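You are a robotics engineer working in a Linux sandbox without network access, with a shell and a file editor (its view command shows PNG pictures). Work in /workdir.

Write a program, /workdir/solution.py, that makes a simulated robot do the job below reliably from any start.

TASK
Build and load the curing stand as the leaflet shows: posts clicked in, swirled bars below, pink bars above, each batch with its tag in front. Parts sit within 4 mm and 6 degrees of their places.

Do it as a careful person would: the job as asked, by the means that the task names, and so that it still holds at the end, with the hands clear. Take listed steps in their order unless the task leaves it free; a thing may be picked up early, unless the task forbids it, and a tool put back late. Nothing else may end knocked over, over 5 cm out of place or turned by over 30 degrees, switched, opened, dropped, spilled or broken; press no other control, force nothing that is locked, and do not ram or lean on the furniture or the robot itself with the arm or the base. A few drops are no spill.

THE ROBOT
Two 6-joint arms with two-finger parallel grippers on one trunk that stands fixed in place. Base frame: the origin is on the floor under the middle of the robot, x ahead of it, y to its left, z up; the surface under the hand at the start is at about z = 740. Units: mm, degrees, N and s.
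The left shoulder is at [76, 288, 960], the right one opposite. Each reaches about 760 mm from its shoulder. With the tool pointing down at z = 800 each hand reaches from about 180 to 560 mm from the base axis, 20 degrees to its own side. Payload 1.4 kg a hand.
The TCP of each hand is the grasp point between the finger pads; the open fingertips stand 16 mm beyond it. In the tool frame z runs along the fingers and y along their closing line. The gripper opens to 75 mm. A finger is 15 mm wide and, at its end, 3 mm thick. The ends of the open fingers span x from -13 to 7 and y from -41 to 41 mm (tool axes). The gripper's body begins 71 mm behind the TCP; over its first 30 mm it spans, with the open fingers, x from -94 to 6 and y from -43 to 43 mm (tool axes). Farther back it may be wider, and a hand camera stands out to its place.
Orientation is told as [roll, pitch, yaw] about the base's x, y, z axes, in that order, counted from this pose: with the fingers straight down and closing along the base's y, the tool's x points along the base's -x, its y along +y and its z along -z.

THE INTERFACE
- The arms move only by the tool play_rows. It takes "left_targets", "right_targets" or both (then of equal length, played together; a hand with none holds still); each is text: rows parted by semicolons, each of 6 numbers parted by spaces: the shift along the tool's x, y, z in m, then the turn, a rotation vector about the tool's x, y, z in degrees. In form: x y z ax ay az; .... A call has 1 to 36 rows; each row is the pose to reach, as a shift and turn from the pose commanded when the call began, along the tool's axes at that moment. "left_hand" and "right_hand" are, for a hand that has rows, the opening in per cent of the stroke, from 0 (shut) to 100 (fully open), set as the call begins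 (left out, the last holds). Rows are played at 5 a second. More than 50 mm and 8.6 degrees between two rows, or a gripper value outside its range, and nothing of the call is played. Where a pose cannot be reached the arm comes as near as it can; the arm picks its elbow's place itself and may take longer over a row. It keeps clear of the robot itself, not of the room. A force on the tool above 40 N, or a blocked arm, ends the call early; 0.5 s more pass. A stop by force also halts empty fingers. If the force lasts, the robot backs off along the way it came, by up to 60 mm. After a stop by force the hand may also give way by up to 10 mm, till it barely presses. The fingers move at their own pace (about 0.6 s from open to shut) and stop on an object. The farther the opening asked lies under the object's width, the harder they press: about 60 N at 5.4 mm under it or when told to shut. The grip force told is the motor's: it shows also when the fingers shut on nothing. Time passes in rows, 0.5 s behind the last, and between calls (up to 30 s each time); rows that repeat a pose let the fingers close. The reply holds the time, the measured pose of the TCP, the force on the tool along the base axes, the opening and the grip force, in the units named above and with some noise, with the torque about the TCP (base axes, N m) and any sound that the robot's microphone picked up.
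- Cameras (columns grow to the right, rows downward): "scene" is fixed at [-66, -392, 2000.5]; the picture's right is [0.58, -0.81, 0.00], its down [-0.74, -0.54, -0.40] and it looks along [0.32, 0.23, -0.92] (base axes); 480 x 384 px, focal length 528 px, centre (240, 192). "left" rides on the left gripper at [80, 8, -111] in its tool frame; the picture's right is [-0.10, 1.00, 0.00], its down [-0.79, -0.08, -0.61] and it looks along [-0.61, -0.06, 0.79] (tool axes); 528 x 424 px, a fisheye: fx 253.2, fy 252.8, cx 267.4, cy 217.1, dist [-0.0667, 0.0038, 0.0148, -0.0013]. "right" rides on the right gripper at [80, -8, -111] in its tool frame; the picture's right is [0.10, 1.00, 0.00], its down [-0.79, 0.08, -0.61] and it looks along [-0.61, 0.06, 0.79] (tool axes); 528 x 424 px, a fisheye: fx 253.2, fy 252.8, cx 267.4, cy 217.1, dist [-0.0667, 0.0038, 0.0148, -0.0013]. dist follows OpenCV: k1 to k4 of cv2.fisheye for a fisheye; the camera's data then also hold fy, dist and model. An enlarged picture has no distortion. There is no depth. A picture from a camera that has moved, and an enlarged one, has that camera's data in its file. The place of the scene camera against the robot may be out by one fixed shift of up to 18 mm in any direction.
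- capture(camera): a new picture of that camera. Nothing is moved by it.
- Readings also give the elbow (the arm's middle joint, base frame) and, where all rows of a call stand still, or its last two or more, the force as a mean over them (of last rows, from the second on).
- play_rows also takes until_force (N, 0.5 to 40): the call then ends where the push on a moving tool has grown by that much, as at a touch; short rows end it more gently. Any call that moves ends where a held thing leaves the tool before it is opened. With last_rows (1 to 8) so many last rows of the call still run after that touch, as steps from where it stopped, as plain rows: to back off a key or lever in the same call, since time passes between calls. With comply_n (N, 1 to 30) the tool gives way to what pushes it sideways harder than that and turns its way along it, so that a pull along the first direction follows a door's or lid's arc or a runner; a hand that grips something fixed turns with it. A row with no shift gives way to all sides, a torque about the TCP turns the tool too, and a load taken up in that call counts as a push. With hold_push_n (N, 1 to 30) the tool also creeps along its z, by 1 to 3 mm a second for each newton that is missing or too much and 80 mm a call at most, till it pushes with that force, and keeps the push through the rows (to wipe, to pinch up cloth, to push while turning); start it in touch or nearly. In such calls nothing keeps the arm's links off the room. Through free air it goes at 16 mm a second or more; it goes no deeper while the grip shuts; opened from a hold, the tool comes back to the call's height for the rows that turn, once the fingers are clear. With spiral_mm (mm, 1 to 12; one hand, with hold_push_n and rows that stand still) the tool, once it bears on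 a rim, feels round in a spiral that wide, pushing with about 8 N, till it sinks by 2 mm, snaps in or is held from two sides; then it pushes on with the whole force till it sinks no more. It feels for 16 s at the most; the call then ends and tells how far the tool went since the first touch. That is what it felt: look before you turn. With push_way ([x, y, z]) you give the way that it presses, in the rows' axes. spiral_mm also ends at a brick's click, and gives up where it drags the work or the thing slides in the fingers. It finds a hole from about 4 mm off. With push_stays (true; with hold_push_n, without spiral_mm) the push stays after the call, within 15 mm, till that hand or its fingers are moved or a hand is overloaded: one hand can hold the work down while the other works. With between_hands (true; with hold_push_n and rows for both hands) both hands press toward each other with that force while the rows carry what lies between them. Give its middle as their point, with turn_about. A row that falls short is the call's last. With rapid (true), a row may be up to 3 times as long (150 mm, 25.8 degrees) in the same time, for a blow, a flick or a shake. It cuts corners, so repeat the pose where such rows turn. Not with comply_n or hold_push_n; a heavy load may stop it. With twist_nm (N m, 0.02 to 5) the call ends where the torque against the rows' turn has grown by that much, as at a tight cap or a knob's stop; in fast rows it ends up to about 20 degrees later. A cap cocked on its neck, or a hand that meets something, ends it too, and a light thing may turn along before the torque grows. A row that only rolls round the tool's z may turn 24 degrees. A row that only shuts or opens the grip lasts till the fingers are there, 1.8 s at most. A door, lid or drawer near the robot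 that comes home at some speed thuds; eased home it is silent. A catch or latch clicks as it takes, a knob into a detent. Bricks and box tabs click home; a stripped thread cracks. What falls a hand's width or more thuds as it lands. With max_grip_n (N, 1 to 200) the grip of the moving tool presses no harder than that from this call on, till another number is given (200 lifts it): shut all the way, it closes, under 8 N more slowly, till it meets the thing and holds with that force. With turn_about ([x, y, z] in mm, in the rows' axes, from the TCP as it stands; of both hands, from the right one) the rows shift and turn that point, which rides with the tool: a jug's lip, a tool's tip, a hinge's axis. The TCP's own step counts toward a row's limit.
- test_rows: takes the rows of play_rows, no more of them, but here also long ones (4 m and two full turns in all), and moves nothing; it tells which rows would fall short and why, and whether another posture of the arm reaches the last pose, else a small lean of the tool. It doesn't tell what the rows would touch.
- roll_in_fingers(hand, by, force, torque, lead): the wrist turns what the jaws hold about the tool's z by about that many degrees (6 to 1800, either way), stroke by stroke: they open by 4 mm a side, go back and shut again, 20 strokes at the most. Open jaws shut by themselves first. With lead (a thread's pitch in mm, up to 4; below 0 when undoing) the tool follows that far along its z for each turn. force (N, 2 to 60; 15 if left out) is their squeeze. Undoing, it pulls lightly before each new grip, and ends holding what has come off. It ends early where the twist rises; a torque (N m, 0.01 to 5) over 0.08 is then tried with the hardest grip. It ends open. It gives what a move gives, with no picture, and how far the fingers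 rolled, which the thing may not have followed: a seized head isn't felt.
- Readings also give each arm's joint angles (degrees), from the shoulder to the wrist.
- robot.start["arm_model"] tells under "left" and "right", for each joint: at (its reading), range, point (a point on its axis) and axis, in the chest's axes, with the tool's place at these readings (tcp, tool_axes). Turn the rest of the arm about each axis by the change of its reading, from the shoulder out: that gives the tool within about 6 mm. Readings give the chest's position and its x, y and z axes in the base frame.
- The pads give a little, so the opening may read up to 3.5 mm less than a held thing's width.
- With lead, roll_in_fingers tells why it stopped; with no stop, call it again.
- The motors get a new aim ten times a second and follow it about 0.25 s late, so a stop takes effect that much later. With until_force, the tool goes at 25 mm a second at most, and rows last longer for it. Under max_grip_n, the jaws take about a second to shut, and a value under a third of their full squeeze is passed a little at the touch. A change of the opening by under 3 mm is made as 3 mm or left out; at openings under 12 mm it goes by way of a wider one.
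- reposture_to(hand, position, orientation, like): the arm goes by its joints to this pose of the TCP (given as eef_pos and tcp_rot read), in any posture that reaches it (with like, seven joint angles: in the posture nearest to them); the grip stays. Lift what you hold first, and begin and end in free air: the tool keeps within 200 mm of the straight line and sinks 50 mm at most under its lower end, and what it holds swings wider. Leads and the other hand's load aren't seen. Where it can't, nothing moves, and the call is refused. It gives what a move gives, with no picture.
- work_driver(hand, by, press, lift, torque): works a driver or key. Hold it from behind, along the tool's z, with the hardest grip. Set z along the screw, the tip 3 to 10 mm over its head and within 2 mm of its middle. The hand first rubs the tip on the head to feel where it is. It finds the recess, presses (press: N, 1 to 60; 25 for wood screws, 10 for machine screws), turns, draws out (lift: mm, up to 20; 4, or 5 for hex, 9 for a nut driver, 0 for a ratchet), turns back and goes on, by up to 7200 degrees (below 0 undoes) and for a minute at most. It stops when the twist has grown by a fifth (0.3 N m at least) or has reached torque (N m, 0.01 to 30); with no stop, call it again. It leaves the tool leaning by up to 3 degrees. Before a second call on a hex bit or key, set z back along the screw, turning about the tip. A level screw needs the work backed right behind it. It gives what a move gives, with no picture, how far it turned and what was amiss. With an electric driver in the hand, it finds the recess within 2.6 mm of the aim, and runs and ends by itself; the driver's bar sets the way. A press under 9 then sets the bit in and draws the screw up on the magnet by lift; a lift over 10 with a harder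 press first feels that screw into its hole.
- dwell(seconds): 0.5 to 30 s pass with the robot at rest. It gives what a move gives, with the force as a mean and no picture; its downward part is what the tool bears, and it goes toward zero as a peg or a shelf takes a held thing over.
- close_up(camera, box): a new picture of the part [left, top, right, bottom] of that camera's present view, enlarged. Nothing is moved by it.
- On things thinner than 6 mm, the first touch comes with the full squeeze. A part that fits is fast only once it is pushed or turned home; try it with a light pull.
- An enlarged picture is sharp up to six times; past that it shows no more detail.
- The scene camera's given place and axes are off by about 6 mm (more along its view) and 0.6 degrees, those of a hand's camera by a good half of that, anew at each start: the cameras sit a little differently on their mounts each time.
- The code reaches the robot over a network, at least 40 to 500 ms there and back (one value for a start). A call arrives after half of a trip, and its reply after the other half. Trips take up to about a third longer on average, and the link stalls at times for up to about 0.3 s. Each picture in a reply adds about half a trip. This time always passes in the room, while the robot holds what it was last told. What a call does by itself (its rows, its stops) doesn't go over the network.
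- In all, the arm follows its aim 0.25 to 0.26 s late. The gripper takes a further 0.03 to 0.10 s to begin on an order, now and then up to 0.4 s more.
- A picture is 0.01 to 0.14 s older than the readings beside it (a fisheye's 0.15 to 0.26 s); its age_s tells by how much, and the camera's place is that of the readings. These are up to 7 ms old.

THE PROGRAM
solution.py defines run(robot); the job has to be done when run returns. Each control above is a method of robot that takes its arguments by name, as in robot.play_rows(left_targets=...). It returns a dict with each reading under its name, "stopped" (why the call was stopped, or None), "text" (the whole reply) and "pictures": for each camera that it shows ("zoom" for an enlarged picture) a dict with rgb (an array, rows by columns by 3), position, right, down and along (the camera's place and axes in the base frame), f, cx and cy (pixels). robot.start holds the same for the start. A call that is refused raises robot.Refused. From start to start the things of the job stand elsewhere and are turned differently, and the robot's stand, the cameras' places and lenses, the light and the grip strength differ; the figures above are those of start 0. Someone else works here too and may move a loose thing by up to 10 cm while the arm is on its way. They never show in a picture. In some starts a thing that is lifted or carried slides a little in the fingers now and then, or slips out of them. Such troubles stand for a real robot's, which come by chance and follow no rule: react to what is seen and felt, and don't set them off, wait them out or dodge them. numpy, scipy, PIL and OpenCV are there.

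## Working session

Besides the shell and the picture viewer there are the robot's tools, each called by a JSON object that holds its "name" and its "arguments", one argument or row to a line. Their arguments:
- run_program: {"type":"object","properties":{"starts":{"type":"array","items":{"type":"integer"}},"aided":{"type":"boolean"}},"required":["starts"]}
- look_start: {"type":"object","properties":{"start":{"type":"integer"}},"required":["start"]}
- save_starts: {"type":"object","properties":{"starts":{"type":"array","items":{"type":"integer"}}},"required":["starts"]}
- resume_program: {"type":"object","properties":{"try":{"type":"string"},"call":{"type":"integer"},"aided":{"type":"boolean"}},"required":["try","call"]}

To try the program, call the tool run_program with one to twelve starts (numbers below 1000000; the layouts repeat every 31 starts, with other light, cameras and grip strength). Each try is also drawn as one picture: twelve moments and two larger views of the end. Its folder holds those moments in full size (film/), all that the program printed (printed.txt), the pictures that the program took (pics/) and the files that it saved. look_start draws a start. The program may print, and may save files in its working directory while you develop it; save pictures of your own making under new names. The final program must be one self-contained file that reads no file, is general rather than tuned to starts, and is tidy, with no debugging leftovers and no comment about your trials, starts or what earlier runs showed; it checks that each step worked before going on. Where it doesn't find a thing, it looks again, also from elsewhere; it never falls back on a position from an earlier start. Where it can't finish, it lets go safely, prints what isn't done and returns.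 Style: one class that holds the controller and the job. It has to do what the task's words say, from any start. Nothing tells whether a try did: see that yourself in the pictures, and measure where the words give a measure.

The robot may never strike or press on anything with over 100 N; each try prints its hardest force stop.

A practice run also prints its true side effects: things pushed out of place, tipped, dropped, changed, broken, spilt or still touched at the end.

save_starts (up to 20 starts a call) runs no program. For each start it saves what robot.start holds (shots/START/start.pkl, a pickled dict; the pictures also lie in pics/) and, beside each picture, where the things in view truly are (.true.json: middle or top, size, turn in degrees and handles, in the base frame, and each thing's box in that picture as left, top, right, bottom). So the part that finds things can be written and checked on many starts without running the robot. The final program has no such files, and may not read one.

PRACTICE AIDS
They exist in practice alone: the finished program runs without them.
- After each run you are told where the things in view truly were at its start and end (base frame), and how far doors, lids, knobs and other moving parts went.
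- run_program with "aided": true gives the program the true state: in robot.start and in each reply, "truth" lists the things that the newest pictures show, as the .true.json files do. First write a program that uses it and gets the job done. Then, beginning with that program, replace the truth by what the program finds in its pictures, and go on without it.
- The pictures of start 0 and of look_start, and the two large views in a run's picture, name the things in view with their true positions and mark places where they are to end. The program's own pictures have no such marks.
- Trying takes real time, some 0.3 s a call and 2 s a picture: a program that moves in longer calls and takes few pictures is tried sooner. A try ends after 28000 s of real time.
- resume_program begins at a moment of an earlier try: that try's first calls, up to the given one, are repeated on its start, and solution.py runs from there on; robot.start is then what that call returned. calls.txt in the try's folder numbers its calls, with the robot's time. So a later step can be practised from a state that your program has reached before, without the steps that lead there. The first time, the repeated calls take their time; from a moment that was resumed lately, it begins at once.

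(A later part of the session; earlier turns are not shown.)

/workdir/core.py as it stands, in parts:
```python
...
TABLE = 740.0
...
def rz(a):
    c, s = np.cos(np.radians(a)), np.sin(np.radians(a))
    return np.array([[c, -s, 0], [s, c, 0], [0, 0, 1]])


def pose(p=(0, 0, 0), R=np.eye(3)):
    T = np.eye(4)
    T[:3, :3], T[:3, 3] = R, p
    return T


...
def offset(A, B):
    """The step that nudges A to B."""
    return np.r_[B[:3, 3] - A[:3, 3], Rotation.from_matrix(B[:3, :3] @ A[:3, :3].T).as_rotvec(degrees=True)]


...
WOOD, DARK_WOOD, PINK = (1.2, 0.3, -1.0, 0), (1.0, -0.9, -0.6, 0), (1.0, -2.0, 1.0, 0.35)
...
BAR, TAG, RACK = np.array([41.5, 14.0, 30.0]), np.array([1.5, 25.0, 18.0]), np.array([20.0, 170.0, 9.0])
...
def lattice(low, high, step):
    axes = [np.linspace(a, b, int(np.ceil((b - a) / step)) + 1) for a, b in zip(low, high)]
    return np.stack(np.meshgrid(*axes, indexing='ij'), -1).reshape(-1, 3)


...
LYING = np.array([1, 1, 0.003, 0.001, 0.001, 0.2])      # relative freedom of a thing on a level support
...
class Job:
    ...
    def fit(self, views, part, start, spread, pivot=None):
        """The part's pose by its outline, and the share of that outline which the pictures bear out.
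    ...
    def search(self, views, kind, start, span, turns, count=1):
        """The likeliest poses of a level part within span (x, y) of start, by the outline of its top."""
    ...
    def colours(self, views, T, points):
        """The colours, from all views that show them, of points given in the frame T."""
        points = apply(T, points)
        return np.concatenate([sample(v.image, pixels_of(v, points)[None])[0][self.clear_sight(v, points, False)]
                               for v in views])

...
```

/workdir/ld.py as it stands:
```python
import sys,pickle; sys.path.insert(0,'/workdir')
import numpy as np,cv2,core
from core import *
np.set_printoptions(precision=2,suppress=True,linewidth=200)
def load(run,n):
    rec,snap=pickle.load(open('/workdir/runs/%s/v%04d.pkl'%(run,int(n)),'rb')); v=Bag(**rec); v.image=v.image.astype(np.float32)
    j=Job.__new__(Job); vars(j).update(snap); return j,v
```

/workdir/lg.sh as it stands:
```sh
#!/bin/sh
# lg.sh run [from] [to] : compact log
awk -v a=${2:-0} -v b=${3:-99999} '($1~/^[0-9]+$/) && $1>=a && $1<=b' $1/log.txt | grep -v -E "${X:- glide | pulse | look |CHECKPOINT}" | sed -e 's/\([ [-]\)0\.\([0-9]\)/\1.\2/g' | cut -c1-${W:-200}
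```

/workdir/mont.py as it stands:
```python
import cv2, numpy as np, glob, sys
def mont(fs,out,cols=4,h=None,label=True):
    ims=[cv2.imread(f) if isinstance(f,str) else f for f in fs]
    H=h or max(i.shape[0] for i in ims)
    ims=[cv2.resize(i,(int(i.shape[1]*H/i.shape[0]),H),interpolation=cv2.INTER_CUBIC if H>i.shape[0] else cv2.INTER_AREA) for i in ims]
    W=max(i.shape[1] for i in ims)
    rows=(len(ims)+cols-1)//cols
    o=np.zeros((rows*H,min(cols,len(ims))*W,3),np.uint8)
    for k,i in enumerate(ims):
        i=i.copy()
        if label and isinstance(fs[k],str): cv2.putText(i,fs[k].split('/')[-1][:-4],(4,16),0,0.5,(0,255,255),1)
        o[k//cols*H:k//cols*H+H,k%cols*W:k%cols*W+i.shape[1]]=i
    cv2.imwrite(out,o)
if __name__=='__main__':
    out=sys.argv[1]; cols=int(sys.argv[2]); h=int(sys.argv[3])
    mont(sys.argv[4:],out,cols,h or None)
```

{"name": "run_program", "arguments": {
  "starts": [79,41,48,42,133,134,136,137,138,139,140,142]
}}

```text
start 79: the program ran to its end; ended at 2161 s after 1284 calls; force stops 0; side effects: none; picture: runs/049_start79/film.png
truly, at the start (base frame, mm): bottom slatted shelf middle [456.0, 21.0, 748.0], turned -87.0 degrees; green-ended shelf middle [279.0, 32.0, 748.0], turned -85.0 degrees; swirled soap bar middle [192.0, 290.0, 770.0], turned -79.0 degrees; swirled soap bar middle [274.0, 278.0, 770.0], turned -81.0 degrees; swirled soap bar middle [332.0, 288.0, 770.0], turned -94.0 degrees; swirled soap bar middle [392.0, 292.0, 770.0], turned -72.0 degrees; swirled soap bar middle [465.0, 287.0, 770.0], turned -90.0 degrees; swirled soap bar middle [555.0, 287.0, 770.0], turned -122.0 degrees; batch tag middle [575.0, 169.0, 764.0], turned -90.0 degrees; rose clay soap bar middle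 [188.0, -266.0, 770.0], turned -100.0 degrees; rose clay soap bar middle [277.0, -246.0, 770.0], turned -99.0 degrees; rose clay soap bar middle [340.0, -243.0, 770.0], turned -90.0 degrees; rose clay soap bar middle [397.0, -244.0, 770.0], turned -82.0 degrees; rose clay soap bar middle [454.0, -227.0, 770.0], turned -93.0 degrees; rose clay soap bar middle [538.0, -254.0, 770.0], turned -69.0 degrees; corner post middle [574.0, 109.0, 805.0], turned 90.0 degrees
truly, at the end (base frame, mm): bottom slatted shelf middle [456.0, 21.0, 748.0], turned -87.0 degrees; green-ended shelf middle [456.0, 21.0, 851.0], turned -86.0 degrees; swirled soap bar middle [455.0, 141.0, 778.0], turned 3.0 degrees; swirled soap bar middle [471.0, -97.0, 778.0], turned 4.0 degrees; swirled soap bar middle [471.0, -50.0, 778.0], turned 4.0 degrees; swirled soap bar middle [466.0, -4.0, 778.0], turned 3.0 degrees; swirled soap bar middle [463.0, 44.0, 778.0], turned 3.0 degrees; swirled soap bar middle [459.0, 93.0, 778.0], turned -177.0 degrees; batch tag middle [399.0, 18.0, 763.0], turned -86.0 degrees; rose clay soap bar middle [472.0, -99.0, 880.0], turned -176.0 degrees; rose clay soap bar middle [459.0, 141.0, 880.0], turned 4.0 degrees; rose clay soap bar middle [463.0, 93.0, 880.0], turned 4.0 degrees; rose clay soap bar middle [463.0, 45.0, 880.0], turned 4.0 degrees; rose clay soap bar middle [465.0, -3.0, 880.0], turned -176.0 degrees; rose clay soap bar middle [469.0, -50.0, 880.0], turned 4.0 degrees; batch tag middle [399.0, 17.0, 865.0], turned -87.0 degrees
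The stand is built and loaded.

start 41: the program ran to its end; ended at 1336 s after 825 calls; force stops 0; side effects: none; picture: runs/049_start41/film.png
truly, at the start (base frame, mm): bottom slatted shelf middle [409.0, -64.0, 748.0], turned -91.0 degrees; green-ended shelf middle [257.0, -63.0, 748.0], turned -90.0 degrees; swirled soap bar middle [215.0, 218.0, 770.0], turned -94.0 degrees; swirled soap bar middle [272.0, 199.0, 770.0], turned -86.0 degrees; swirled soap bar middle [322.0, 215.0, 770.0], turned -94.0 degrees; swirled soap bar middle [398.0, 168.0, 770.0], turned -97.0 degrees; swirled soap bar middle [454.0, 184.0, 770.0], turned -86.0 degrees; swirled soap bar middle [522.0, 218.0, 770.0], turned -103.0 degrees; batch tag middle [527.0, 63.0, 764.0], turned -87.0 degrees; rose clay soap bar middle [204.0, -304.0, 770.0], turned -80.0 degrees; rose clay soap bar middle [282.0, -354.0, 770.0], turned -93.0 degrees; rose clay soap bar middle [335.0, -329.0, 770.0], turned -93.0 degrees; rose clay soap bar middle [399.0, -309.0, 770.0], turned -98.0 degrees; rose clay soap bar middle [462.0, -358.0, 770.0], turned -93.0 degrees; rose clay soap bar middle [568.0, -310.0, 770.0], turned -91.0 degrees; batch tag middle [541.0, -207.0, 764.0], turned -87.0 degrees
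truly, at the end (base frame, mm): bottom slatted shelf middle [409.0, -64.0, 748.0], turned -91.0 degrees; green-ended shelf middle [409.0, -64.0, 851.0], turned -91.0 degrees; swirled soap bar middle [415.0, -184.0, 778.0], turned -180.0 degrees; swirled soap bar middle [415.0, -136.0, 778.0], turned 180.0 degrees; swirled soap bar middle [417.0, -87.0, 778.0], turned 0.0 degrees; swirled soap bar middle [417.0, -40.0, 778.0], turned 179.0 degrees; swirled soap bar middle [419.0, 7.0, 778.0], turned -1.0 degrees; swirled soap bar middle [418.0, 56.0, 778.0], turned 179.0 degrees; batch tag middle [352.0, -63.0, 763.0], turned -90.0 degrees; rose clay soap bar middle [415.0, -183.0, 880.0], turned 180.0 degrees; rose clay soap bar middle [418.0, 55.0, 880.0], turned 0.0 degrees; rose clay soap bar middle [418.0, 8.0, 880.0], turned 180.0 degrees; rose clay soap bar middle [417.0, -40.0, 880.0], turned 0.0 degrees; rose clay soap bar middle [416.0, -88.0, 880.0], turned 0.0 degrees; rose clay soap bar middle [415.0, -136.0, 880.0], turned 0.0 degrees; batch tag middle [352.0, -63.0, 865.0], turned -90.0 degrees
The stand is built and loaded.

start 48: the program ran to its end; ended at 1433 s after 813 calls; force stops 0; side effects: none; picture: runs/049_start48/film.png
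truly, at the start (base frame, mm): bottom slatted shelf middle [456.0, 21.0, 748.0], turned -87.0 degrees; green-ended shelf middle [279.0, 32.0, 748.0], turned -85.0 degrees; swirled soap bar middle [192.0, 290.0, 770.0], turned -79.0 degrees; swirled soap bar middle [274.0, 278.0, 770.0], turned -81.0 degrees; swirled soap bar middle [332.0, 288.0, 770.0], turned -94.0 degrees; swirled soap bar middle [392.0, 292.0, 770.0], turned -72.0 degrees; swirled soap bar middle [465.0, 287.0, 770.0], turned -90.0 degrees; swirled soap bar middle [555.0, 287.0, 770.0], turned -122.0 degrees; batch tag middle [575.0, 169.0, 764.0], turned -90.0 degrees; rose clay soap bar middle [188.0, -266.0, 770.0], turned -100.0 degrees; rose clay soap bar middle [277.0, -246.0, 770.0], turned -99.0 degrees; rose clay soap bar middle [340.0, -243.0, 770.0], turned -90.0 degrees; rose clay soap bar middle [397.0, -244.0, 770.0], turned -82.0 degrees; rose clay soap bar middle [454.0, -227.0, 770.0], turned -93.0 degrees; rose clay soap bar middle [538.0, -254.0, 770.0], turned -69.0 degrees; batch tag middle [573.0, -101.0, 764.0], turned -90.0 degrees
truly, at the end (base frame, mm): bottom slatted shelf middle [456.0, 21.0, 748.0], turned -87.0 degrees; green-ended shelf middle [456.0, 21.0, 851.0], turned -87.0 degrees; swirled soap bar middle [458.0, 142.0, 778.0], turned 3.0 degrees; swirled soap bar middle [471.0, -99.0, 778.0], turned 3.0 degrees; swirled soap bar middle [469.0, -52.0, 778.0], turned 3.0 degrees; swirled soap bar middle [465.0, -3.0, 778.0], turned 3.0 degrees; swirled soap bar middle [465.0, 44.0, 778.0], turned 3.0 degrees; swirled soap bar middle [461.0, 93.0, 778.0], turned -177.0 degrees; batch tag middle [400.0, 19.0, 763.0], turned -87.0 degrees; rose clay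 soap bar middle [469.0, -98.0, 880.0], turned -177.0 degrees; rose clay soap bar middle [460.0, 143.0, 880.0], turned 3.0 degrees; rose clay soap bar middle [463.0, 94.0, 880.0], turned 3.0 degrees; rose clay soap bar middle [463.0, 46.0, 880.0], turned 3.0 degrees; rose clay soap bar middle [465.0, -2.0, 880.0], turned -176.0 degrees; rose clay soap bar middle [467.0, -51.0, 880.0], turned 3.0 degrees; batch tag middle [399.0, 17.0, 865.0], turned -87.0 degrees
The stand is built and loaded.

start 42: the program ran to its end; ended at 1468 s after 708 calls; force stops 0; side effects: none; picture: runs/049_start42/film.png
truly, at the start (base frame, mm): bottom slatted shelf middle [414.0, 30.0, 748.0], turned -90.0 degrees; green-ended shelf middle [242.0, 31.0, 748.0], turned -88.0 degrees; swirled soap bar middle [189.0, 266.0, 770.0], turned -85.0 degrees; swirled soap bar middle [243.0, 294.0, 770.0], turned -96.0 degrees; swirled soap bar middle [303.0, 302.0, 770.0], turned -97.0 degrees; swirled soap bar middle [382.0, 265.0, 770.0], turned -85.0 degrees; swirled soap bar middle [455.0, 264.0, 770.0], turned -83.0 degrees; swirled soap bar middle [542.0, 291.0, 770.0], turned -87.0 degrees; batch tag middle [544.0, 158.0, 764.0], turned -95.0 degrees; rose clay soap bar middle [196.0, -242.0, 770.0], turned -87.0 degrees; rose clay soap bar middle [260.0, -211.0, 770.0], turned -81.0 degrees; rose clay soap bar middle [332.0, -244.0, 770.0], turned -104.0 degrees; rose clay soap bar middle [399.0, -247.0, 770.0], turned -88.0 degrees; rose clay soap bar middle [458.0, -231.0, 770.0], turned -95.0 degrees; rose clay soap bar middle [535.0, -220.0, 770.0], turned -107.0 degrees; batch tag middle [522.0, -111.0, 764.0], turned -95.0 degrees
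truly, at the end (base frame, mm): bottom slatted shelf middle [415.0, 30.0, 748.0], turned -90.0 degrees; green-ended shelf middle [414.0, 29.0, 851.0], turned -90.0 degrees; swirled soap bar middle [424.0, 150.0, 778.0], turned 180.0 degrees; swirled soap bar middle [425.0, -89.0, 778.0], turned 0.0 degrees; swirled soap bar middle [422.0, -42.0, 778.0], turned -180.0 degrees; swirled soap bar middle [421.0, 7.0, 778.0], turned 0.0 degrees; swirled soap bar middle [422.0, 54.0, 778.0], turned 0.0 degrees; swirled soap bar middle [424.0, 102.0, 778.0], turned 0.0 degrees; batch tag middle [358.0, 31.0, 763.0], turned -89.0 degrees; rose clay soap bar middle [422.0, -89.0, 880.0], turned -180.0 degrees; rose clay soap bar middle [422.0, 150.0, 880.0], turned 0.0 degrees; rose clay soap bar middle [424.0, 55.0, 880.0], turned -180.0 degrees; rose clay soap bar middle [422.0, 6.0, 880.0], turned -180.0 degrees; rose clay soap bar middle [423.0, 103.0, 880.0], turned -180.0 degrees; rose clay soap bar middle [422.0, -43.0, 880.0], turned -180.0 degrees; batch tag middle [357.0, 29.0, 865.0], turned -90.0 degrees
The stand is built and loaded.

start 133: the program ran to its end; ended at 1484 s after 646 calls; force stops 0; side effects: none; picture: runs/049_start133/film.png
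truly, at the start (base frame, mm): bottom slatted shelf middle [470.0, -122.0, 748.0], turned -89.0 degrees; green-ended shelf middle [285.0, -132.0, 748.0], turned -89.0 degrees; swirled soap bar middle [267.0, 124.0, 770.0], turned -101.0 degrees; swirled soap bar middle [330.0, 137.0, 770.0], turned -82.0 degrees; swirled soap bar middle [380.0, 111.0, 770.0], turned -92.0 degrees; swirled soap bar middle [434.0, 165.0, 770.0], turned -90.0 degrees; swirled soap bar middle [492.0, 130.0, 770.0], turned -103.0 degrees; swirled soap bar middle [590.0, 153.0, 770.0], turned -91.0 degrees; batch tag middle [607.0, 32.0, 764.0], turned -96.0 degrees; rose clay soap bar middle [246.0, -363.0, 770.0], turned -98.0 degrees; rose clay soap bar middle [323.0, -402.0, 770.0], turned -77.0 degrees; rose clay soap bar middle [386.0, -363.0, 770.0], turned -96.0 degrees; rose clay soap bar middle [451.0, -382.0, 770.0], turned -92.0 degrees; rose clay soap bar middle [511.0, -398.0, 770.0], turned -89.0 degrees; rose clay soap bar middle [626.0, -367.0, 770.0], turned -107.0 degrees; batch tag middle [578.0, -237.0, 764.0], turned -96.0 degrees
truly, at the end (base frame, mm): bottom slatted shelf middle [470.0, -121.0, 748.0], turned -89.0 degrees; green-ended shelf middle [470.0, -121.0, 851.0], turned -89.0 degrees; swirled soap bar middle [481.0, -240.0, 778.0], turned -179.0 degrees; swirled soap bar middle [479.0, -193.0, 778.0], turned -178.0 degrees; swirled soap bar middle [478.0, -145.0, 778.0], turned -179.0 degrees; swirled soap bar middle [477.0, -97.0, 778.0], turned 2.0 degrees; swirled soap bar middle [477.0, -50.0, 778.0], turned 2.0 degrees; swirled soap bar middle [477.0, -2.0, 778.0], turned 2.0 degrees; batch tag middle [411.0, -122.0, 763.0], turned -89.0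 degrees; rose clay soap bar middle [477.0, 0.0, 880.0], turned 2.0 degrees; rose clay soap bar middle [477.0, -47.0, 880.0], turned 2.0 degrees; rose clay soap bar middle [479.0, -95.0, 880.0], turned 2.0 degrees; rose clay soap bar middle [480.0, -145.0, 880.0], turned 2.0 degrees; rose clay soap bar middle [488.0, -259.0, 875.0], turned -173.0 degrees; rose clay soap bar middle [626.0, -367.0, 770.0], turned -107.0 degrees; batch tag middle [333.0, 126.0, 758.0], turned -90.0 degrees
Stopped because a pink bar was not found. Not in place: pink bar (2), rose tag (1).

start 134: the program ran to its end; ended at 1777 s after 1470 calls; force stops 0; side effects: none; picture: runs/049_start134/film.png
truly, at the start (base frame, mm): bottom slatted shelf middle [409.0, -64.0, 748.0], turned -91.0 degrees; green-ended shelf middle [257.0, -63.0, 748.0], turned -90.0 degrees; swirled soap bar middle [215.0, 218.0, 770.0], turned -94.0 degrees; swirled soap bar middle [272.0, 199.0, 770.0], turned -86.0 degrees; swirled soap bar middle [322.0, 215.0, 770.0], turned -94.0 degrees; swirled soap bar middle [398.0, 168.0, 770.0], turned -97.0 degrees; swirled soap bar middle [454.0, 184.0, 770.0], turned -86.0 degrees; swirled soap bar middle [522.0, 218.0, 770.0], turned -103.0 degrees; batch tag middle [527.0, 63.0, 764.0], turned -87.0 degrees; rose clay soap bar middle [204.0, -304.0, 770.0], turned -80.0 degrees; rose clay soap bar middle [282.0, -354.0, 770.0], turned -93.0 degrees; rose clay soap bar middle [335.0, -329.0, 770.0], turned -93.0 degrees; rose clay soap bar middle [399.0, -309.0, 770.0], turned -98.0 degrees; rose clay soap bar middle [462.0, -358.0, 770.0], turned -93.0 degrees; rose clay soap bar middle [568.0, -310.0, 770.0], turned -91.0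 degrees; batch tag middle [541.0, -207.0, 764.0], turned -87.0 degrees
truly, at the end (base frame, mm): bottom slatted shelf middle [410.0, -65.0, 748.0], turned -91.0 degrees; green-ended shelf middle [257.0, -63.0, 748.0], turned -90.0 degrees; swirled soap bar middle [414.0, -137.0, 778.0], turned 179.0 degrees; swirled soap bar middle [413.0, -185.0, 778.0], turned 179.0 degrees; swirled soap bar middle [417.0, -89.0, 778.0], turned -1.0 degrees; swirled soap bar middle [419.0, -42.0, 778.0], turned 179.0 degrees; swirled soap bar middle [420.0, 5.0, 778.0], turned -1.0 degrees; swirled soap bar middle [522.0, 219.0, 770.0], turned -102.0 degrees; batch tag middle [527.0, 63.0, 764.0], turned -87.0 degrees; rose clay soap bar middle [204.0, -304.0, 770.0], turned -80.0 degrees; rose clay soap bar middle [282.0, -354.0, 770.0], turned -93.0 degrees; rose clay soap bar middle [335.0, -329.0, 770.0], turned -93.0 degrees; rose clay soap bar middle [399.0, -309.0, 770.0], turned -98.0 degrees; rose clay soap bar middle [462.0, -358.0, 770.0], turned -93.0 degrees; rose clay soap bar middle [568.0, -310.0, 770.0], turned -91.0 degrees; batch tag middle [541.0, -207.0, 764.0], turned -87.0 degrees
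Stopped because the swirled bar does not go in. Not in place: swirled bar (1), swirl tag (1), post (4), green shelf (1), pink bar (6), rose tag (1).

start 136: the program ran to its end; ended at 2376 s after 2356 calls; force stops 0; side effects: none; picture: runs/049_start136/film.png
truly, at the start (base frame, mm): bottom slatted shelf middle [415.0, -70.0, 748.0], turned -90.0 degrees; green-ended shelf middle [231.0, -86.0, 748.0], turned -89.0 degrees; swirled soap bar middle [197.0, 203.0, 770.0], turned -102.0 degrees; swirled soap bar middle [260.0, 157.0, 770.0], turned -96.0 degrees; swirled soap bar middle [314.0, 165.0, 770.0], turned -83.0 degrees; swirled soap bar middle [401.0, 187.0, 770.0], turned -84.0 degrees; swirled soap bar middle [461.0, 170.0, 770.0], turned -91.0 degrees; swirled soap bar middle [523.0, 159.0, 770.0], turned -93.0 degrees; batch tag middle [517.0, 49.0, 764.0], turned -87.0 degrees; rose clay soap bar middle [216.0, -347.0, 770.0], turned -78.0 degrees; rose clay soap bar middle [280.0, -337.0, 770.0], turned -91.0 degrees; rose clay soap bar middle [336.0, -303.0, 770.0], turned -87.0 degrees; rose clay soap bar middle [397.0, -306.0, 770.0], turned -96.0 degrees; rose clay soap bar middle [453.0, -355.0, 770.0], turned -87.0 degrees; rose clay soap bar middle [542.0, -352.0, 770.0], turned -64.0 degrees; batch tag middle [531.0, -221.0, 764.0], turned -87.0 degrees
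truly, at the end (base frame, mm): bottom slatted shelf middle [415.0, -70.0, 748.0], turned -90.0 degrees; green-ended shelf middle [231.0, -86.0, 748.0], turned -89.0 degrees; swirled soap bar middle [423.0, 50.0, 778.0], turned 0.0 degrees; swirled soap bar middle [424.0, -189.0, 778.0], turned -180.0 degrees; swirled soap bar middle [422.0, -143.0, 778.0], turned 180.0 degrees; swirled soap bar middle [425.0, -94.0, 778.0], turned 2.0 degrees; swirled soap bar middle [421.0, -46.0, 778.0], turned 0.0 degrees; swirled soap bar middle [423.0, 3.0, 778.0], turned 0.0 degrees; batch tag middle [555.0, 51.0, 741.0], turned -87.0 degrees; rose clay soap bar middle [216.0, -347.0, 770.0], turned -78.0 degrees; rose clay soap bar middle [280.0, -337.0, 770.0], turned -91.0 degrees; rose clay soap bar middle [336.0, -303.0, 770.0], turned -87.0 degrees; rose clay soap bar middle [397.0, -306.0, 770.0], turned -96.0 degrees; rose clay soap bar middle [453.0, -355.0, 770.0], turned -87.0 degrees; rose clay soap bar middle [542.0, -352.0, 770.0], turned -64.0 degrees; batch tag middle [531.0, -221.0, 764.0], turned -87.0 degrees
Stopped because the swirl tag does not go in. Not in place: swirl tag (1), post (4), green shelf (1), pink bar (6), rose tag (1).

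start 137: the program ran to its end; ended at 1439 s after 740 calls; force stops 0; side effects: none; picture: runs/049_start137/film.png
truly, at the start (base frame, mm): bottom slatted shelf middle [425.0, 80.0, 748.0], turned -88.0 degrees; green-ended shelf middle [257.0, 89.0, 748.0], turned -87.0 degrees; swirled soap bar middle [204.0, 344.0, 770.0], turned -87.0 degrees; swirled soap bar middle [269.0, 360.0, 770.0], turned -94.0 degrees; swirled soap bar middle [317.0, 329.0, 770.0], turned -88.0 degrees; swirled soap bar middle [391.0, 328.0, 770.0], turned -79.0 degrees; swirled soap bar middle [462.0, 345.0, 770.0], turned -95.0 degrees; swirled soap bar middle [534.0, 353.0, 770.0], turned -71.0 degrees; batch tag middle [539.0, 208.0, 764.0], turned -90.0 degrees; rose clay soap bar middle [198.0, -191.0, 770.0], turned -103.0 degrees; rose clay soap bar middle [260.0, -202.0, 770.0], turned -83.0 degrees; rose clay soap bar middle [324.0, -192.0, 770.0], turned -107.0 degrees; rose clay soap bar middle [388.0, -199.0, 770.0], turned -96.0 degrees; rose clay soap bar middle [444.0, -180.0, 770.0], turned -78.0 degrees; rose clay soap bar middle [528.0, -159.0, 770.0], turned -88.0 degrees; batch tag middle [539.0, -62.0, 764.0], turned -90.0 degrees
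truly, at the end (base frame, mm): bottom slatted shelf middle [425.0, 80.0, 748.0], turned -88.0 degrees; green-ended shelf middle [425.0, 79.0, 851.0], turned -88.0 degrees; swirled soap bar middle [436.0, 7.0, 778.0], turned -178.0 degrees; swirled soap bar middle [438.0, -40.0, 778.0], turned -178.0 degrees; swirled soap bar middle [433.0, 55.0, 778.0], turned 2.0 degrees; swirled soap bar middle [431.0, 104.0, 778.0], turned 2.0 degrees; swirled soap bar middle [431.0, 152.0, 778.0], turned -178.0 degrees; swirled soap bar middle [428.0, 200.0, 778.0], turned 2.0 degrees; batch tag middle [369.0, 77.0, 763.0], turned -88.0 degrees; rose clay soap bar middle [440.0, -41.0, 880.0], turned 3.0 degrees; rose clay soap bar middle [428.0, 199.0, 880.0], turned 2.0 degrees; rose clay soap bar middle [431.0, 151.0, 880.0], turned 3.0 degrees; rose clay soap bar middle [436.0, 56.0, 880.0], turned -178.0 degrees; rose clay soap bar middle [434.0, 104.0, 880.0], turned -178.0 degrees; rose clay soap bar middle [436.0, 9.0, 880.0], turned -178.0 degrees; batch tag middle [368.0, 76.0, 865.0], turned -88.0 degrees
The stand is built and loaded.

start 138: the program ran to its end; ended at 1241 s after 703 calls; force stops 0; side effects: none; picture: runs/049_start138/film.png
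truly, at the start (base frame, mm): bottom slatted shelf middle [416.0, 87.0, 748.0], turned -88.0 degrees; green-ended shelf middle [244.0, 87.0, 748.0], turned -86.0 degrees; swirled soap bar middle [192.0, 326.0, 770.0], turned -73.0 degrees; swirled soap bar middle [276.0, 326.0, 770.0], turned -97.0 degrees; swirled soap bar middle [339.0, 369.0, 770.0], turned -85.0 degrees; swirled soap bar middle [405.0, 330.0, 770.0], turned -91.0 degrees; swirled soap bar middle [450.0, 331.0, 770.0], turned -89.0 degrees; swirled soap bar middle [563.0, 356.0, 770.0], turned -79.0 degrees; batch tag middle [550.0, 218.0, 764.0], turned -92.0 degrees; rose clay soap bar middle [200.0, -209.0, 770.0], turned -97.0 degrees; rose clay soap bar middle [257.0, -175.0, 770.0], turned -102.0 degrees; rose clay soap bar middle [326.0, -174.0, 770.0], turned -77.0 degrees; rose clay soap bar middle [390.0, -196.0, 770.0], turned -99.0 degrees; rose clay soap bar middle [459.0, -191.0, 770.0], turned -93.0 degrees; rose clay soap bar middle [580.0, -174.0, 770.0], turned -125.0 degrees; batch tag middle [541.0, -52.0, 764.0], turned -92.0 degrees
truly, at the end (base frame, mm): bottom slatted shelf middle [416.0, 87.0, 748.0], turned -88.0 degrees; green-ended shelf middle [416.0, 87.0, 851.0], turned -88.0 degrees; swirled soap bar middle [419.0, 208.0, 778.0], turned -178.0 degrees; swirled soap bar middle [430.0, -32.0, 778.0], turned -178.0 degrees; swirled soap bar middle [427.0, 15.0, 778.0], turned 2.0 degrees; swirled soap bar middle [424.0, 63.0, 778.0], turned 2.0 degrees; swirled soap bar middle [424.0, 112.0, 778.0], turned 2.0 degrees; swirled soap bar middle [420.0, 160.0, 778.0], turned 2.0 degrees; batch tag middle [359.0, 85.0, 763.0], turned -88.0 degrees; rose clay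 soap bar middle [424.0, 112.0, 880.0], turned 2.0 degrees; rose clay soap bar middle [418.0, 208.0, 880.0], turned 3.0 degrees; rose clay soap bar middle [422.0, 159.0, 880.0], turned 3.0 degrees; rose clay soap bar middle [426.0, 63.0, 880.0], turned -178.0 degrees; rose clay soap bar middle [428.0, 15.0, 880.0], turned -177.0 degrees; rose clay soap bar middle [430.0, -32.0, 880.0], turned -178.0 degrees; batch tag middle [358.0, 84.0, 865.0], turned -88.0 degrees
The stand is built and loaded.

start 139: the program ran to its end; ended at 75 s after 28 calls; force stops 0; side effects: none; picture: runs/049_start139/film.png
truly, at the start (base frame, mm): bottom slatted shelf middle [465.0, -70.0, 748.0], turned -90.0 degrees; green-ended shelf middle [290.0, -80.0, 748.0], turned -87.0 degrees; swirled soap bar middle [250.0, 159.0, 770.0], turned -80.0 degrees; swirled soap bar middle [324.0, 173.0, 770.0], turned -91.0 degrees; swirled soap bar middle [384.0, 195.0, 770.0], turned -71.0 degrees; swirled soap bar middle [449.0, 178.0, 770.0], turned -90.0 degrees; swirled soap bar middle [496.0, 163.0, 770.0], turned -87.0 degrees; swirled soap bar middle [582.0, 179.0, 770.0], turned -99.0 degrees; batch tag middle [598.0, 71.0, 764.0], turned -95.0 degrees; rose clay soap bar middle [245.0, -365.0, 770.0], turned -76.0 degrees; rose clay soap bar middle [317.0, -366.0, 770.0], turned -93.0 degrees; rose clay soap bar middle [389.0, -329.0, 770.0], turned -91.0 degrees; rose clay soap bar middle [437.0, -311.0, 770.0], turned -89.0 degrees; rose clay soap bar middle [506.0, -364.0, 770.0], turned -102.0 degrees; rose clay soap bar middle [598.0, -344.0, 770.0], turned -87.0 degrees; batch tag middle [576.0, -198.0, 764.0], turned -95.0 degrees
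truly, at the end (base frame, mm): bottom slatted shelf middle [465.0, -70.0, 748.0], turned -90.0 degrees; green-ended shelf middle [290.0, -80.0, 748.0], turned -87.0 degrees; swirled soap bar middle [250.0, 159.0, 770.0], turned -80.0 degrees; swirled soap bar middle [324.0, 173.0, 770.0], turned -91.0 degrees; swirled soap bar middle [384.0, 195.0, 770.0], turned -71.0 degrees; swirled soap bar middle [449.0, 178.0, 770.0], turned -90.0 degrees; swirled soap bar middle [496.0, 163.0, 770.0], turned -87.0 degrees; swirled soap bar middle [582.0, 179.0, 770.0], turned -99.0 degrees; batch tag middle [598.0, 71.0, 764.0], turned -95.0 degrees; rose clay soap bar middle [245.0, -365.0, 770.0], turned -76.0 degrees; rose clay soap bar middle [317.0, -366.0, 770.0], turned -93.0 degrees; rose clay soap bar middle [389.0, -329.0, 770.0], turned -91.0 degrees; rose clay soap bar middle [437.0, -311.0, 770.0], turned -89.0 degrees; rose clay soap bar middle [506.0, -364.0, 770.0], turned -102.0 degrees; rose clay soap bar middle [598.0, -344.0, 770.0], turned -87.0 degrees; batch tag middle [576.0, -198.0, 764.0], turned -95.0 degrees
Stopped because a swirled bar was not found. Not in place: swirled bar (6), swirl tag (1), post (4), green shelf (1), pink bar (6), rose tag (1).

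start 140: the program ran to its end; ended at 1193 s after 661 calls; force stops 0; side effects: none; picture: runs/049_start140/film.png
truly, at the start (base frame, mm): bottom slatted shelf middle [414.0, 80.0, 748.0], turned -90.0 degrees; green-ended shelf middle [246.0, 69.0, 748.0], turned -91.0 degrees; swirled soap bar middle [206.0, 312.0, 770.0], turned -80.0 degrees; swirled soap bar middle [280.0, 351.0, 770.0], turned -96.0 degrees; swirled soap bar middle [335.0, 351.0, 770.0], turned -93.0 degrees; swirled soap bar middle [384.0, 310.0, 770.0], turned -91.0 degrees; swirled soap bar middle [443.0, 351.0, 770.0], turned -105.0 degrees; swirled soap bar middle [505.0, 355.0, 770.0], turned -102.0 degrees; batch tag middle [526.0, 224.0, 764.0], turned -91.0 degrees; rose clay soap bar middle [203.0, -174.0, 770.0], turned -67.0 degrees; rose clay soap bar middle [270.0, -168.0, 770.0], turned -92.0 degrees; rose clay soap bar middle [332.0, -181.0, 770.0], turned -80.0 degrees; rose clay soap bar middle [390.0, -170.0, 770.0], turned -88.0 degrees; rose clay soap bar middle [449.0, -157.0, 770.0], turned -70.0 degrees; rose clay soap bar middle [522.0, -190.0, 770.0], turned -105.0 degrees; batch tag middle [520.0, -46.0, 764.0], turned -91.0 degrees
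truly, at the end (base frame, mm): bottom slatted shelf middle [414.0, 80.0, 748.0], turned -91.0 degrees; green-ended shelf middle [415.0, 80.0, 851.0], turned -90.0 degrees; swirled soap bar middle [421.0, -40.0, 778.0], turned -180.0 degrees; swirled soap bar middle [421.0, 9.0, 778.0], turned 179.0 degrees; swirled soap bar middle [423.0, 55.0, 778.0], turned 0.0 degrees; swirled soap bar middle [424.0, 103.0, 778.0], turned -1.0 degrees; swirled soap bar middle [421.0, 152.0, 778.0], turned 179.0 degrees; swirled soap bar middle [423.0, 200.0, 778.0], turned 179.0 degrees; batch tag middle [357.0, 81.0, 763.0], turned -90.0 degrees; rose clay soap bar middle [422.0, -39.0, 880.0], turned 180.0 degrees; rose clay soap bar middle [423.0, 200.0, 880.0], turned 0.0 degrees; rose clay soap bar middle [424.0, 151.0, 880.0], turned 0.0 degrees; rose clay soap bar middle [425.0, 104.0, 880.0], turned -180.0 degrees; rose clay soap bar middle [423.0, 56.0, 880.0], turned -180.0 degrees; rose clay soap bar middle [423.0, 8.0, 880.0], turned -180.0 degrees; batch tag middle [358.0, 80.0, 865.0], turned -91.0 degrees
The stand is built and loaded.

start 142: the program ran to its end; ended at 1779 s after 1015 calls; force stops 0; side effects: none; picture: runs/049_start142/film.png
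truly, at the start (base frame, mm): bottom slatted shelf middle [417.0, -61.0, 748.0], turned -89.0 degrees; green-ended shelf middle [251.0, -86.0, 748.0], turned -91.0 degrees; swirled soap bar middle [197.0, 154.0, 770.0], turned -92.0 degrees; swirled soap bar middle [264.0, 172.0, 770.0], turned -70.0 degrees; swirled soap bar middle [329.0, 197.0, 770.0], turned -88.0 degrees; swirled soap bar middle [402.0, 201.0, 770.0], turned -95.0 degrees; swirled soap bar middle [458.0, 196.0, 770.0], turned -94.0 degrees; swirled soap bar middle [518.0, 173.0, 770.0], turned -87.0 degrees; batch tag middle [526.0, 55.0, 764.0], turned -90.0 degrees; rose clay soap bar middle [204.0, -344.0, 770.0], turned -98.0 degrees; rose clay soap bar middle [258.0, -338.0, 770.0], turned -95.0 degrees; rose clay soap bar middle [327.0, -364.0, 770.0], turned -82.0 degrees; rose clay soap bar middle [394.0, -304.0, 770.0], turned -76.0 degrees; rose clay soap bar middle [456.0, -327.0, 770.0], turned -87.0 degrees; rose clay soap bar middle [526.0, -338.0, 770.0], turned -110.0 degrees; batch tag middle [527.0, -215.0, 764.0], turned -90.0 degrees
truly, at the end (base frame, mm): bottom slatted shelf middle [411.0, -56.0, 748.0], turned -86.0 degrees; green-ended shelf middle [411.0, -57.0, 851.0], turned -86.0 degrees; swirled soap bar middle [413.0, 63.0, 778.0], turned 4.0 degrees; swirled soap bar middle [426.0, -175.0, 778.0], turned -176.0 degrees; swirled soap bar middle [425.0, -128.0, 778.0], turned -176.0 degrees; swirled soap bar middle [423.0, -79.0, 778.0], turned 4.0 degrees; swirled soap bar middle [418.0, -33.0, 778.0], turned 4.0 degrees; swirled soap bar middle [415.0, 15.0, 778.0], turned 4.0 degrees; batch tag middle [354.0, -59.0, 763.0], turned -85.0 degrees; rose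 clay soap bar middle [428.0, -176.0, 880.0], turned 4.0 degrees; rose clay soap bar middle [412.0, 65.0, 880.0], turned 4.0 degrees; rose clay soap bar middle [414.0, 17.0, 880.0], turned 4.0 degrees; rose clay soap bar middle [416.0, -33.0, 880.0], turned 4.0 degrees; rose clay soap bar middle [421.0, -79.0, 880.0], turned -176.0 degrees; rose clay soap bar middle [423.0, -127.0, 880.0], turned -176.0 degrees; batch tag middle [354.0, -60.0, 865.0], turned -86.0 degrees
The stand is built and loaded.
```

```bash
cd /workdir && X=' glide | pulse ' sh lg.sh runs/049_start139 0 40 | cut -c1-150; python3 mont.py v/m.jpg 3 420 runs/049_start139/o0008.jpg runs/049_start139/o0010.jpg runs/049_start139/o0012.jpg runs/049_start139/o0014.jpg runs/049_start139/o0016.jpg runs/049_start139/o0018.jpg
```

```text
4 12 look left [349.0 182.4 983.5] jump [22.9 -3.8 1.82 -.75 -6.6 -.38] g1.00
6 16 look left [307.3 246.9 986.7] jump [.91 -1.60 .90 .08 .03 1.33] b0.96 g0.99
8 22 look left [515.4 50.5 910.4] jump [2.65 -1.09 -4.3 -.19 -.18 -.37] b1.00
8 22 look left [515.8 50.4 910.4] jump [.38 -.17 -.06 -.03 -.11 -.03] b1.00 r0.80
10 29 look left [472.7 247.2 915.4] jump [2.02 -.80 .38 .21 -.26 .16] b0.94 g0.98
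12 31 look left [434.3 152.3 916.2] jump [-1.86 2.36 .16 .45 .13 .44] b0.99 g1.00 r0.99
14 35 look left [320.5 146.0 914.6] jump [-2.19 1.20 -.91 .07 .32 .21] b1.00 g0.99 r0.84
14 35 bar swirled bar .87 [610.6 179.2] 80.73
14 35 bar swirled bar .86 [277.1 158.2] -80.31
16 40 look left [349.0 240.7 916.9] jump [-.71 -.93 .31 -.27 .21 -.38] b0.97 g1.00 r0.93
18 44 look left [470.0 240.5 912.5] jump [.49 -.10 -.10 -.04 -.44 .12] b0.96 g1.00
20 47 look left [476.9 303.4 916.1] jump [-.40 -.17 .32 -.15 .20 .05] b0.91
22 55 look left [399.3 299.4 959.7] jump [.43 .62 -.69 .31 .00 .15] b0.99 g0.98
24 58 look left [373.9 260.5 958.8] jump [.18 -.33 -.10 .07 .03 -.02] b0.99 g1.00
26 61 look left [328.4 154.9 957.3] jump [.70 -.37 -.37 -.09 .14 .02] b1.00 g1.00 r1.00
26 61 bar swirled bar .80 [350.5 173.2] -91.25
26 61 bar swirled bar .79 [475.1 178.3] -89.80
26 61 GIVEUP a swirled bar was not found
28 75 CHECKPOINT end
```

View /workdir/v/m.jpg

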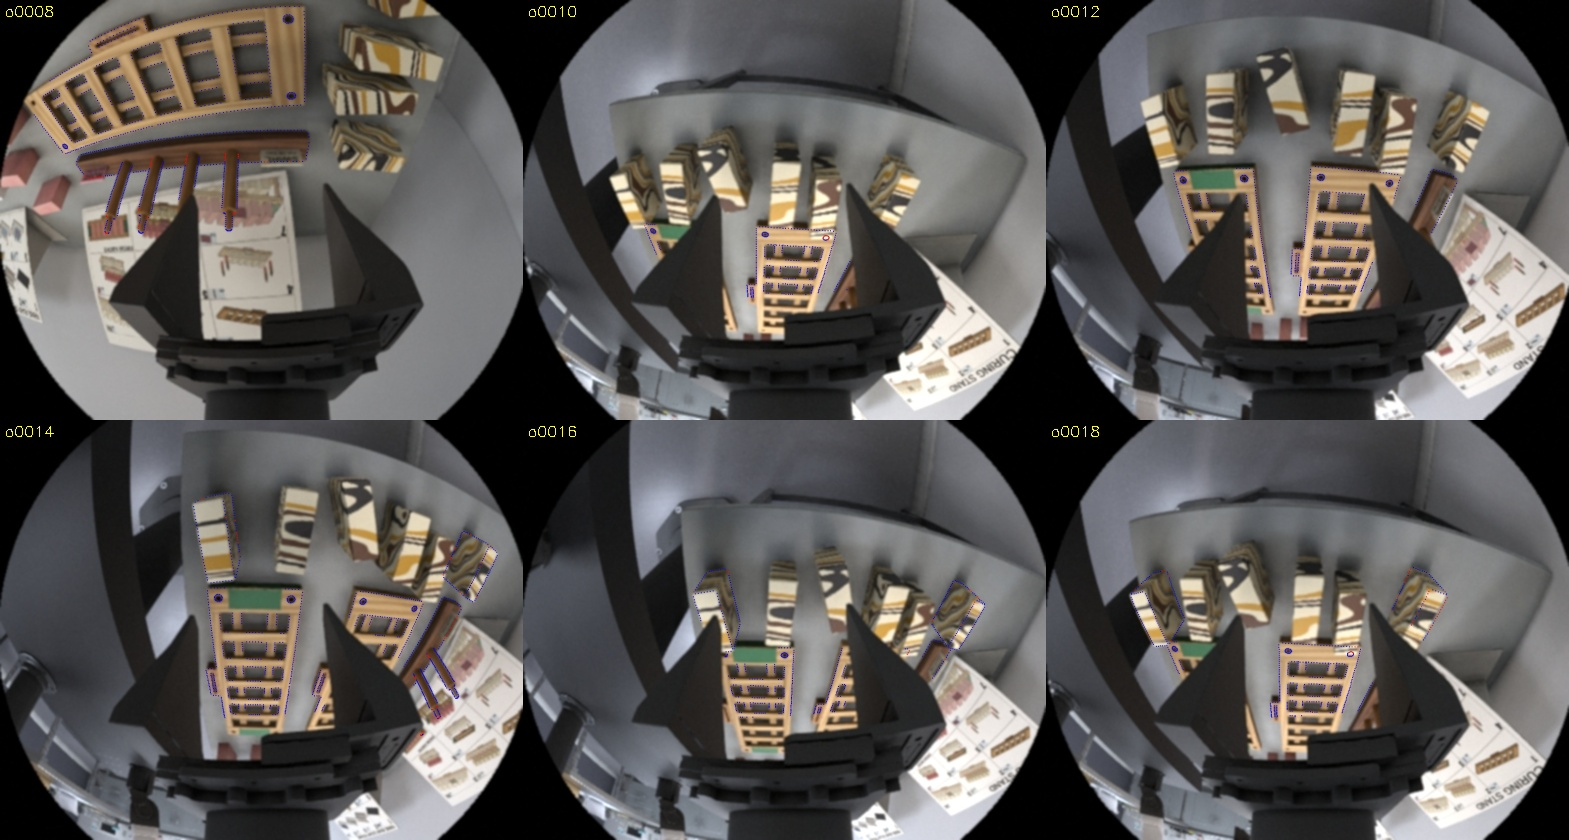

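```bash
cd /workdir && cat > t139.py <<'EOF'
from ld import *
run='049_start139'
kind='swirled bar'
truth=[(250,159,-80),(324,173,-91),(384,195,-71),(449,178,-90),(496,163,-87),(582,179,-99)]
for vs in ((10,12,14),(10,12,14,16,18,20),(10,12,14,16,18,20,22,24,26)):
    views=[load(run,k)[1] for k in vs]; j=load(run,vs[-1])[0]
    for p in j.parts:
        if p.kind==kind: p.T=None
    top=lattice((-35, -9, 30), (35, 9, 30), 6)
    start = pose((410, j.bottom.T[1, 3] + 250, TABLE + BAR[2]))
    S=j.search(views, kind, start, (270,150), np.arange(-90, 90, 6), 100)
    for x,y,a in truth:
        T=pose((x+27,y,770),rz(a)); T2,s=j.fit(views,Bag(kind=kind,stripes=None),T,2.5*LYING*[1,1,1,1,1,5])
        row=[]
        for v in views[:3]:
            c=j.colours([v],T2,top)
            row.append('%3d pk%.2f br%.2f sd%2.0f s%.2f'%(len(c),(c@PINK[:3]>0.07*c.mean(1)).mean(),(c@[1,0,-1]>20).mean(),c.mean(1).std(),j.fit([v],Bag(kind=kind,stripes=None),T2,0.01*LYING)[1]) if len(c) else '-')
        d=[np.linalg.norm(offset(T2,X)[:2]) for X in S]
        print(offset(T,T2)[[0,1,5]],'%.2f'%s,'rank',np.argmin(d),'%.1f'%min(d),' | '.join(row))
    print()
EOF
python3 t139.py
```

```text
[ 0.07 -0.81 -0.17] 0.86 rank 9 1.1  52 pk0.00 br1.00 sd29 s0.78 |  52 pk0.00 br0.96 sd25 s0.95 |  52 pk0.00 br0.81 sd24 s0.85
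[ 0.6  -0.3  -0.88] 0.68 rank 1 0.4  52 pk0.00 br0.85 sd49 s0.65 |  52 pk0.13 br0.77 sd51 s0.81 |  52 pk0.19 br0.71 sd49 s0.55
[0.2  0.11 0.22] 0.71 rank 11 0.9  46 pk0.07 br0.72 sd59 s0.48 |  52 pk0.12 br0.71 sd50 s0.80 |  52 pk0.15 br0.77 sd58 s0.88
[ 0.49  0.1  -0.57] 0.75 rank 0 0.8  52 pk0.00 br1.00 sd29 s0.61 |  52 pk0.02 br0.98 sd32 s0.77 |  52 pk0.02 br1.00 sd35 s0.82
[1.39 0.38 0.38] 0.76 rank 2 1.4  52 pk0.21 br1.00 sd52 s0.78 |  52 pk0.25 br0.96 sd50 s0.82 |  52 pk0.23 br1.00 sd47 s0.67
[ 1.59  0.15 -0.38] 0.88 rank 8 1.7  31 pk0.03 br0.68 sd64 s0.87 |  52 pk0.04 br0.77 sd59 s0.93 |  52 pk0.04 br0.79 sd48 s0.84

[-0.44 -0.48 -0.24] 0.88 rank 11 1.5  52 pk0.00 br0.98 sd31 s0.65 |  52 pk0.00 br0.92 sd27 s0.94 |  52 pk0.00 br0.85 sd26 s0.89
[-0.27  0.37  0.03] 0.76 rank 1 0.9  52 pk0.00 br0.87 sd49 s0.39 |  52 pk0.17 br0.81 sd51 s0.72 |  52 pk0.17 br0.67 sd48 s0.82
[-0.71  0.68 -0.32] 0.73 rank 5 1.1  47 pk0.06 br0.74 sd58 s0.36 |  52 pk0.13 br0.69 sd51 s0.69 |  52 pk0.17 br0.75 sd59 s0.89
[-0.67  0.3   0.58] 0.74 rank 0 0.8  52 pk0.00 br1.00 sd28 s0.32 |  52 pk0.02 br0.98 sd32 s0.59 |  52 pk0.02 br1.00 sd34 s0.88
[-0.2   0.53  1.6 ] 0.72 rank 4 1.5  52 pk0.17 br1.00 sd49 s0.43 |  52 pk0.27 br0.96 sd50 s0.73 |  52 pk0.23 br1.00 sd47 s0.70
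[0.29 0.73 0.94] 0.83 rank 18 1.3  31 pk0.03 br0.68 sd62 s0.54 |  52 pk0.02 br0.75 sd59 s0.86 |  52 pk0.02 br0.77 sd50 s0.88

[-0.59 -0.64 -0.26] 0.88 rank 11 0.5  52 pk0.00 br0.98 sd32 s0.62 |  52 pk0.00 br0.92 sd26 s0.91 |  52 pk0.00 br0.79 sd25 s0.90
[-0.52  0.2  -0.29] 0.80 rank 1 1.5  52 pk0.00 br0.87 sd48 s0.34 |  52 pk0.15 br0.81 sd51 s0.70 |  52 pk0.15 br0.69 sd49 s0.82
[-0.82  0.62 -0.41] 0.76 rank 3 1.0  47 pk0.06 br0.74 sd58 s0.37 |  52 pk0.13 br0.69 sd51 s0.61 |  52 pk0.17 br0.75 sd59 s0.90
[-0.87  0.3   0.15] 0.79 rank 0 0.9  52 pk0.00 br1.00 sd28 s0.33 |  52 pk0.02 br0.98 sd32 s0.55 |  52 pk0.02 br1.00 sd34 s0.86
[-0.42  0.42  1.25] 0.71 rank 4 1.4  52 pk0.17 br1.00 sd49 s0.39 |  52 pk0.27 br0.96 sd50 s0.68 |  52 pk0.23 br1.00 sd47 s0.70
[-0.31  0.72  0.46] 0.85 rank 21 1.2  30 pk0.00 br0.67 sd62 s0.45 |  52 pk0.02 br0.73 sd59 s0.77 |  52 pk0.02 br0.77 sd50 s0.87
```

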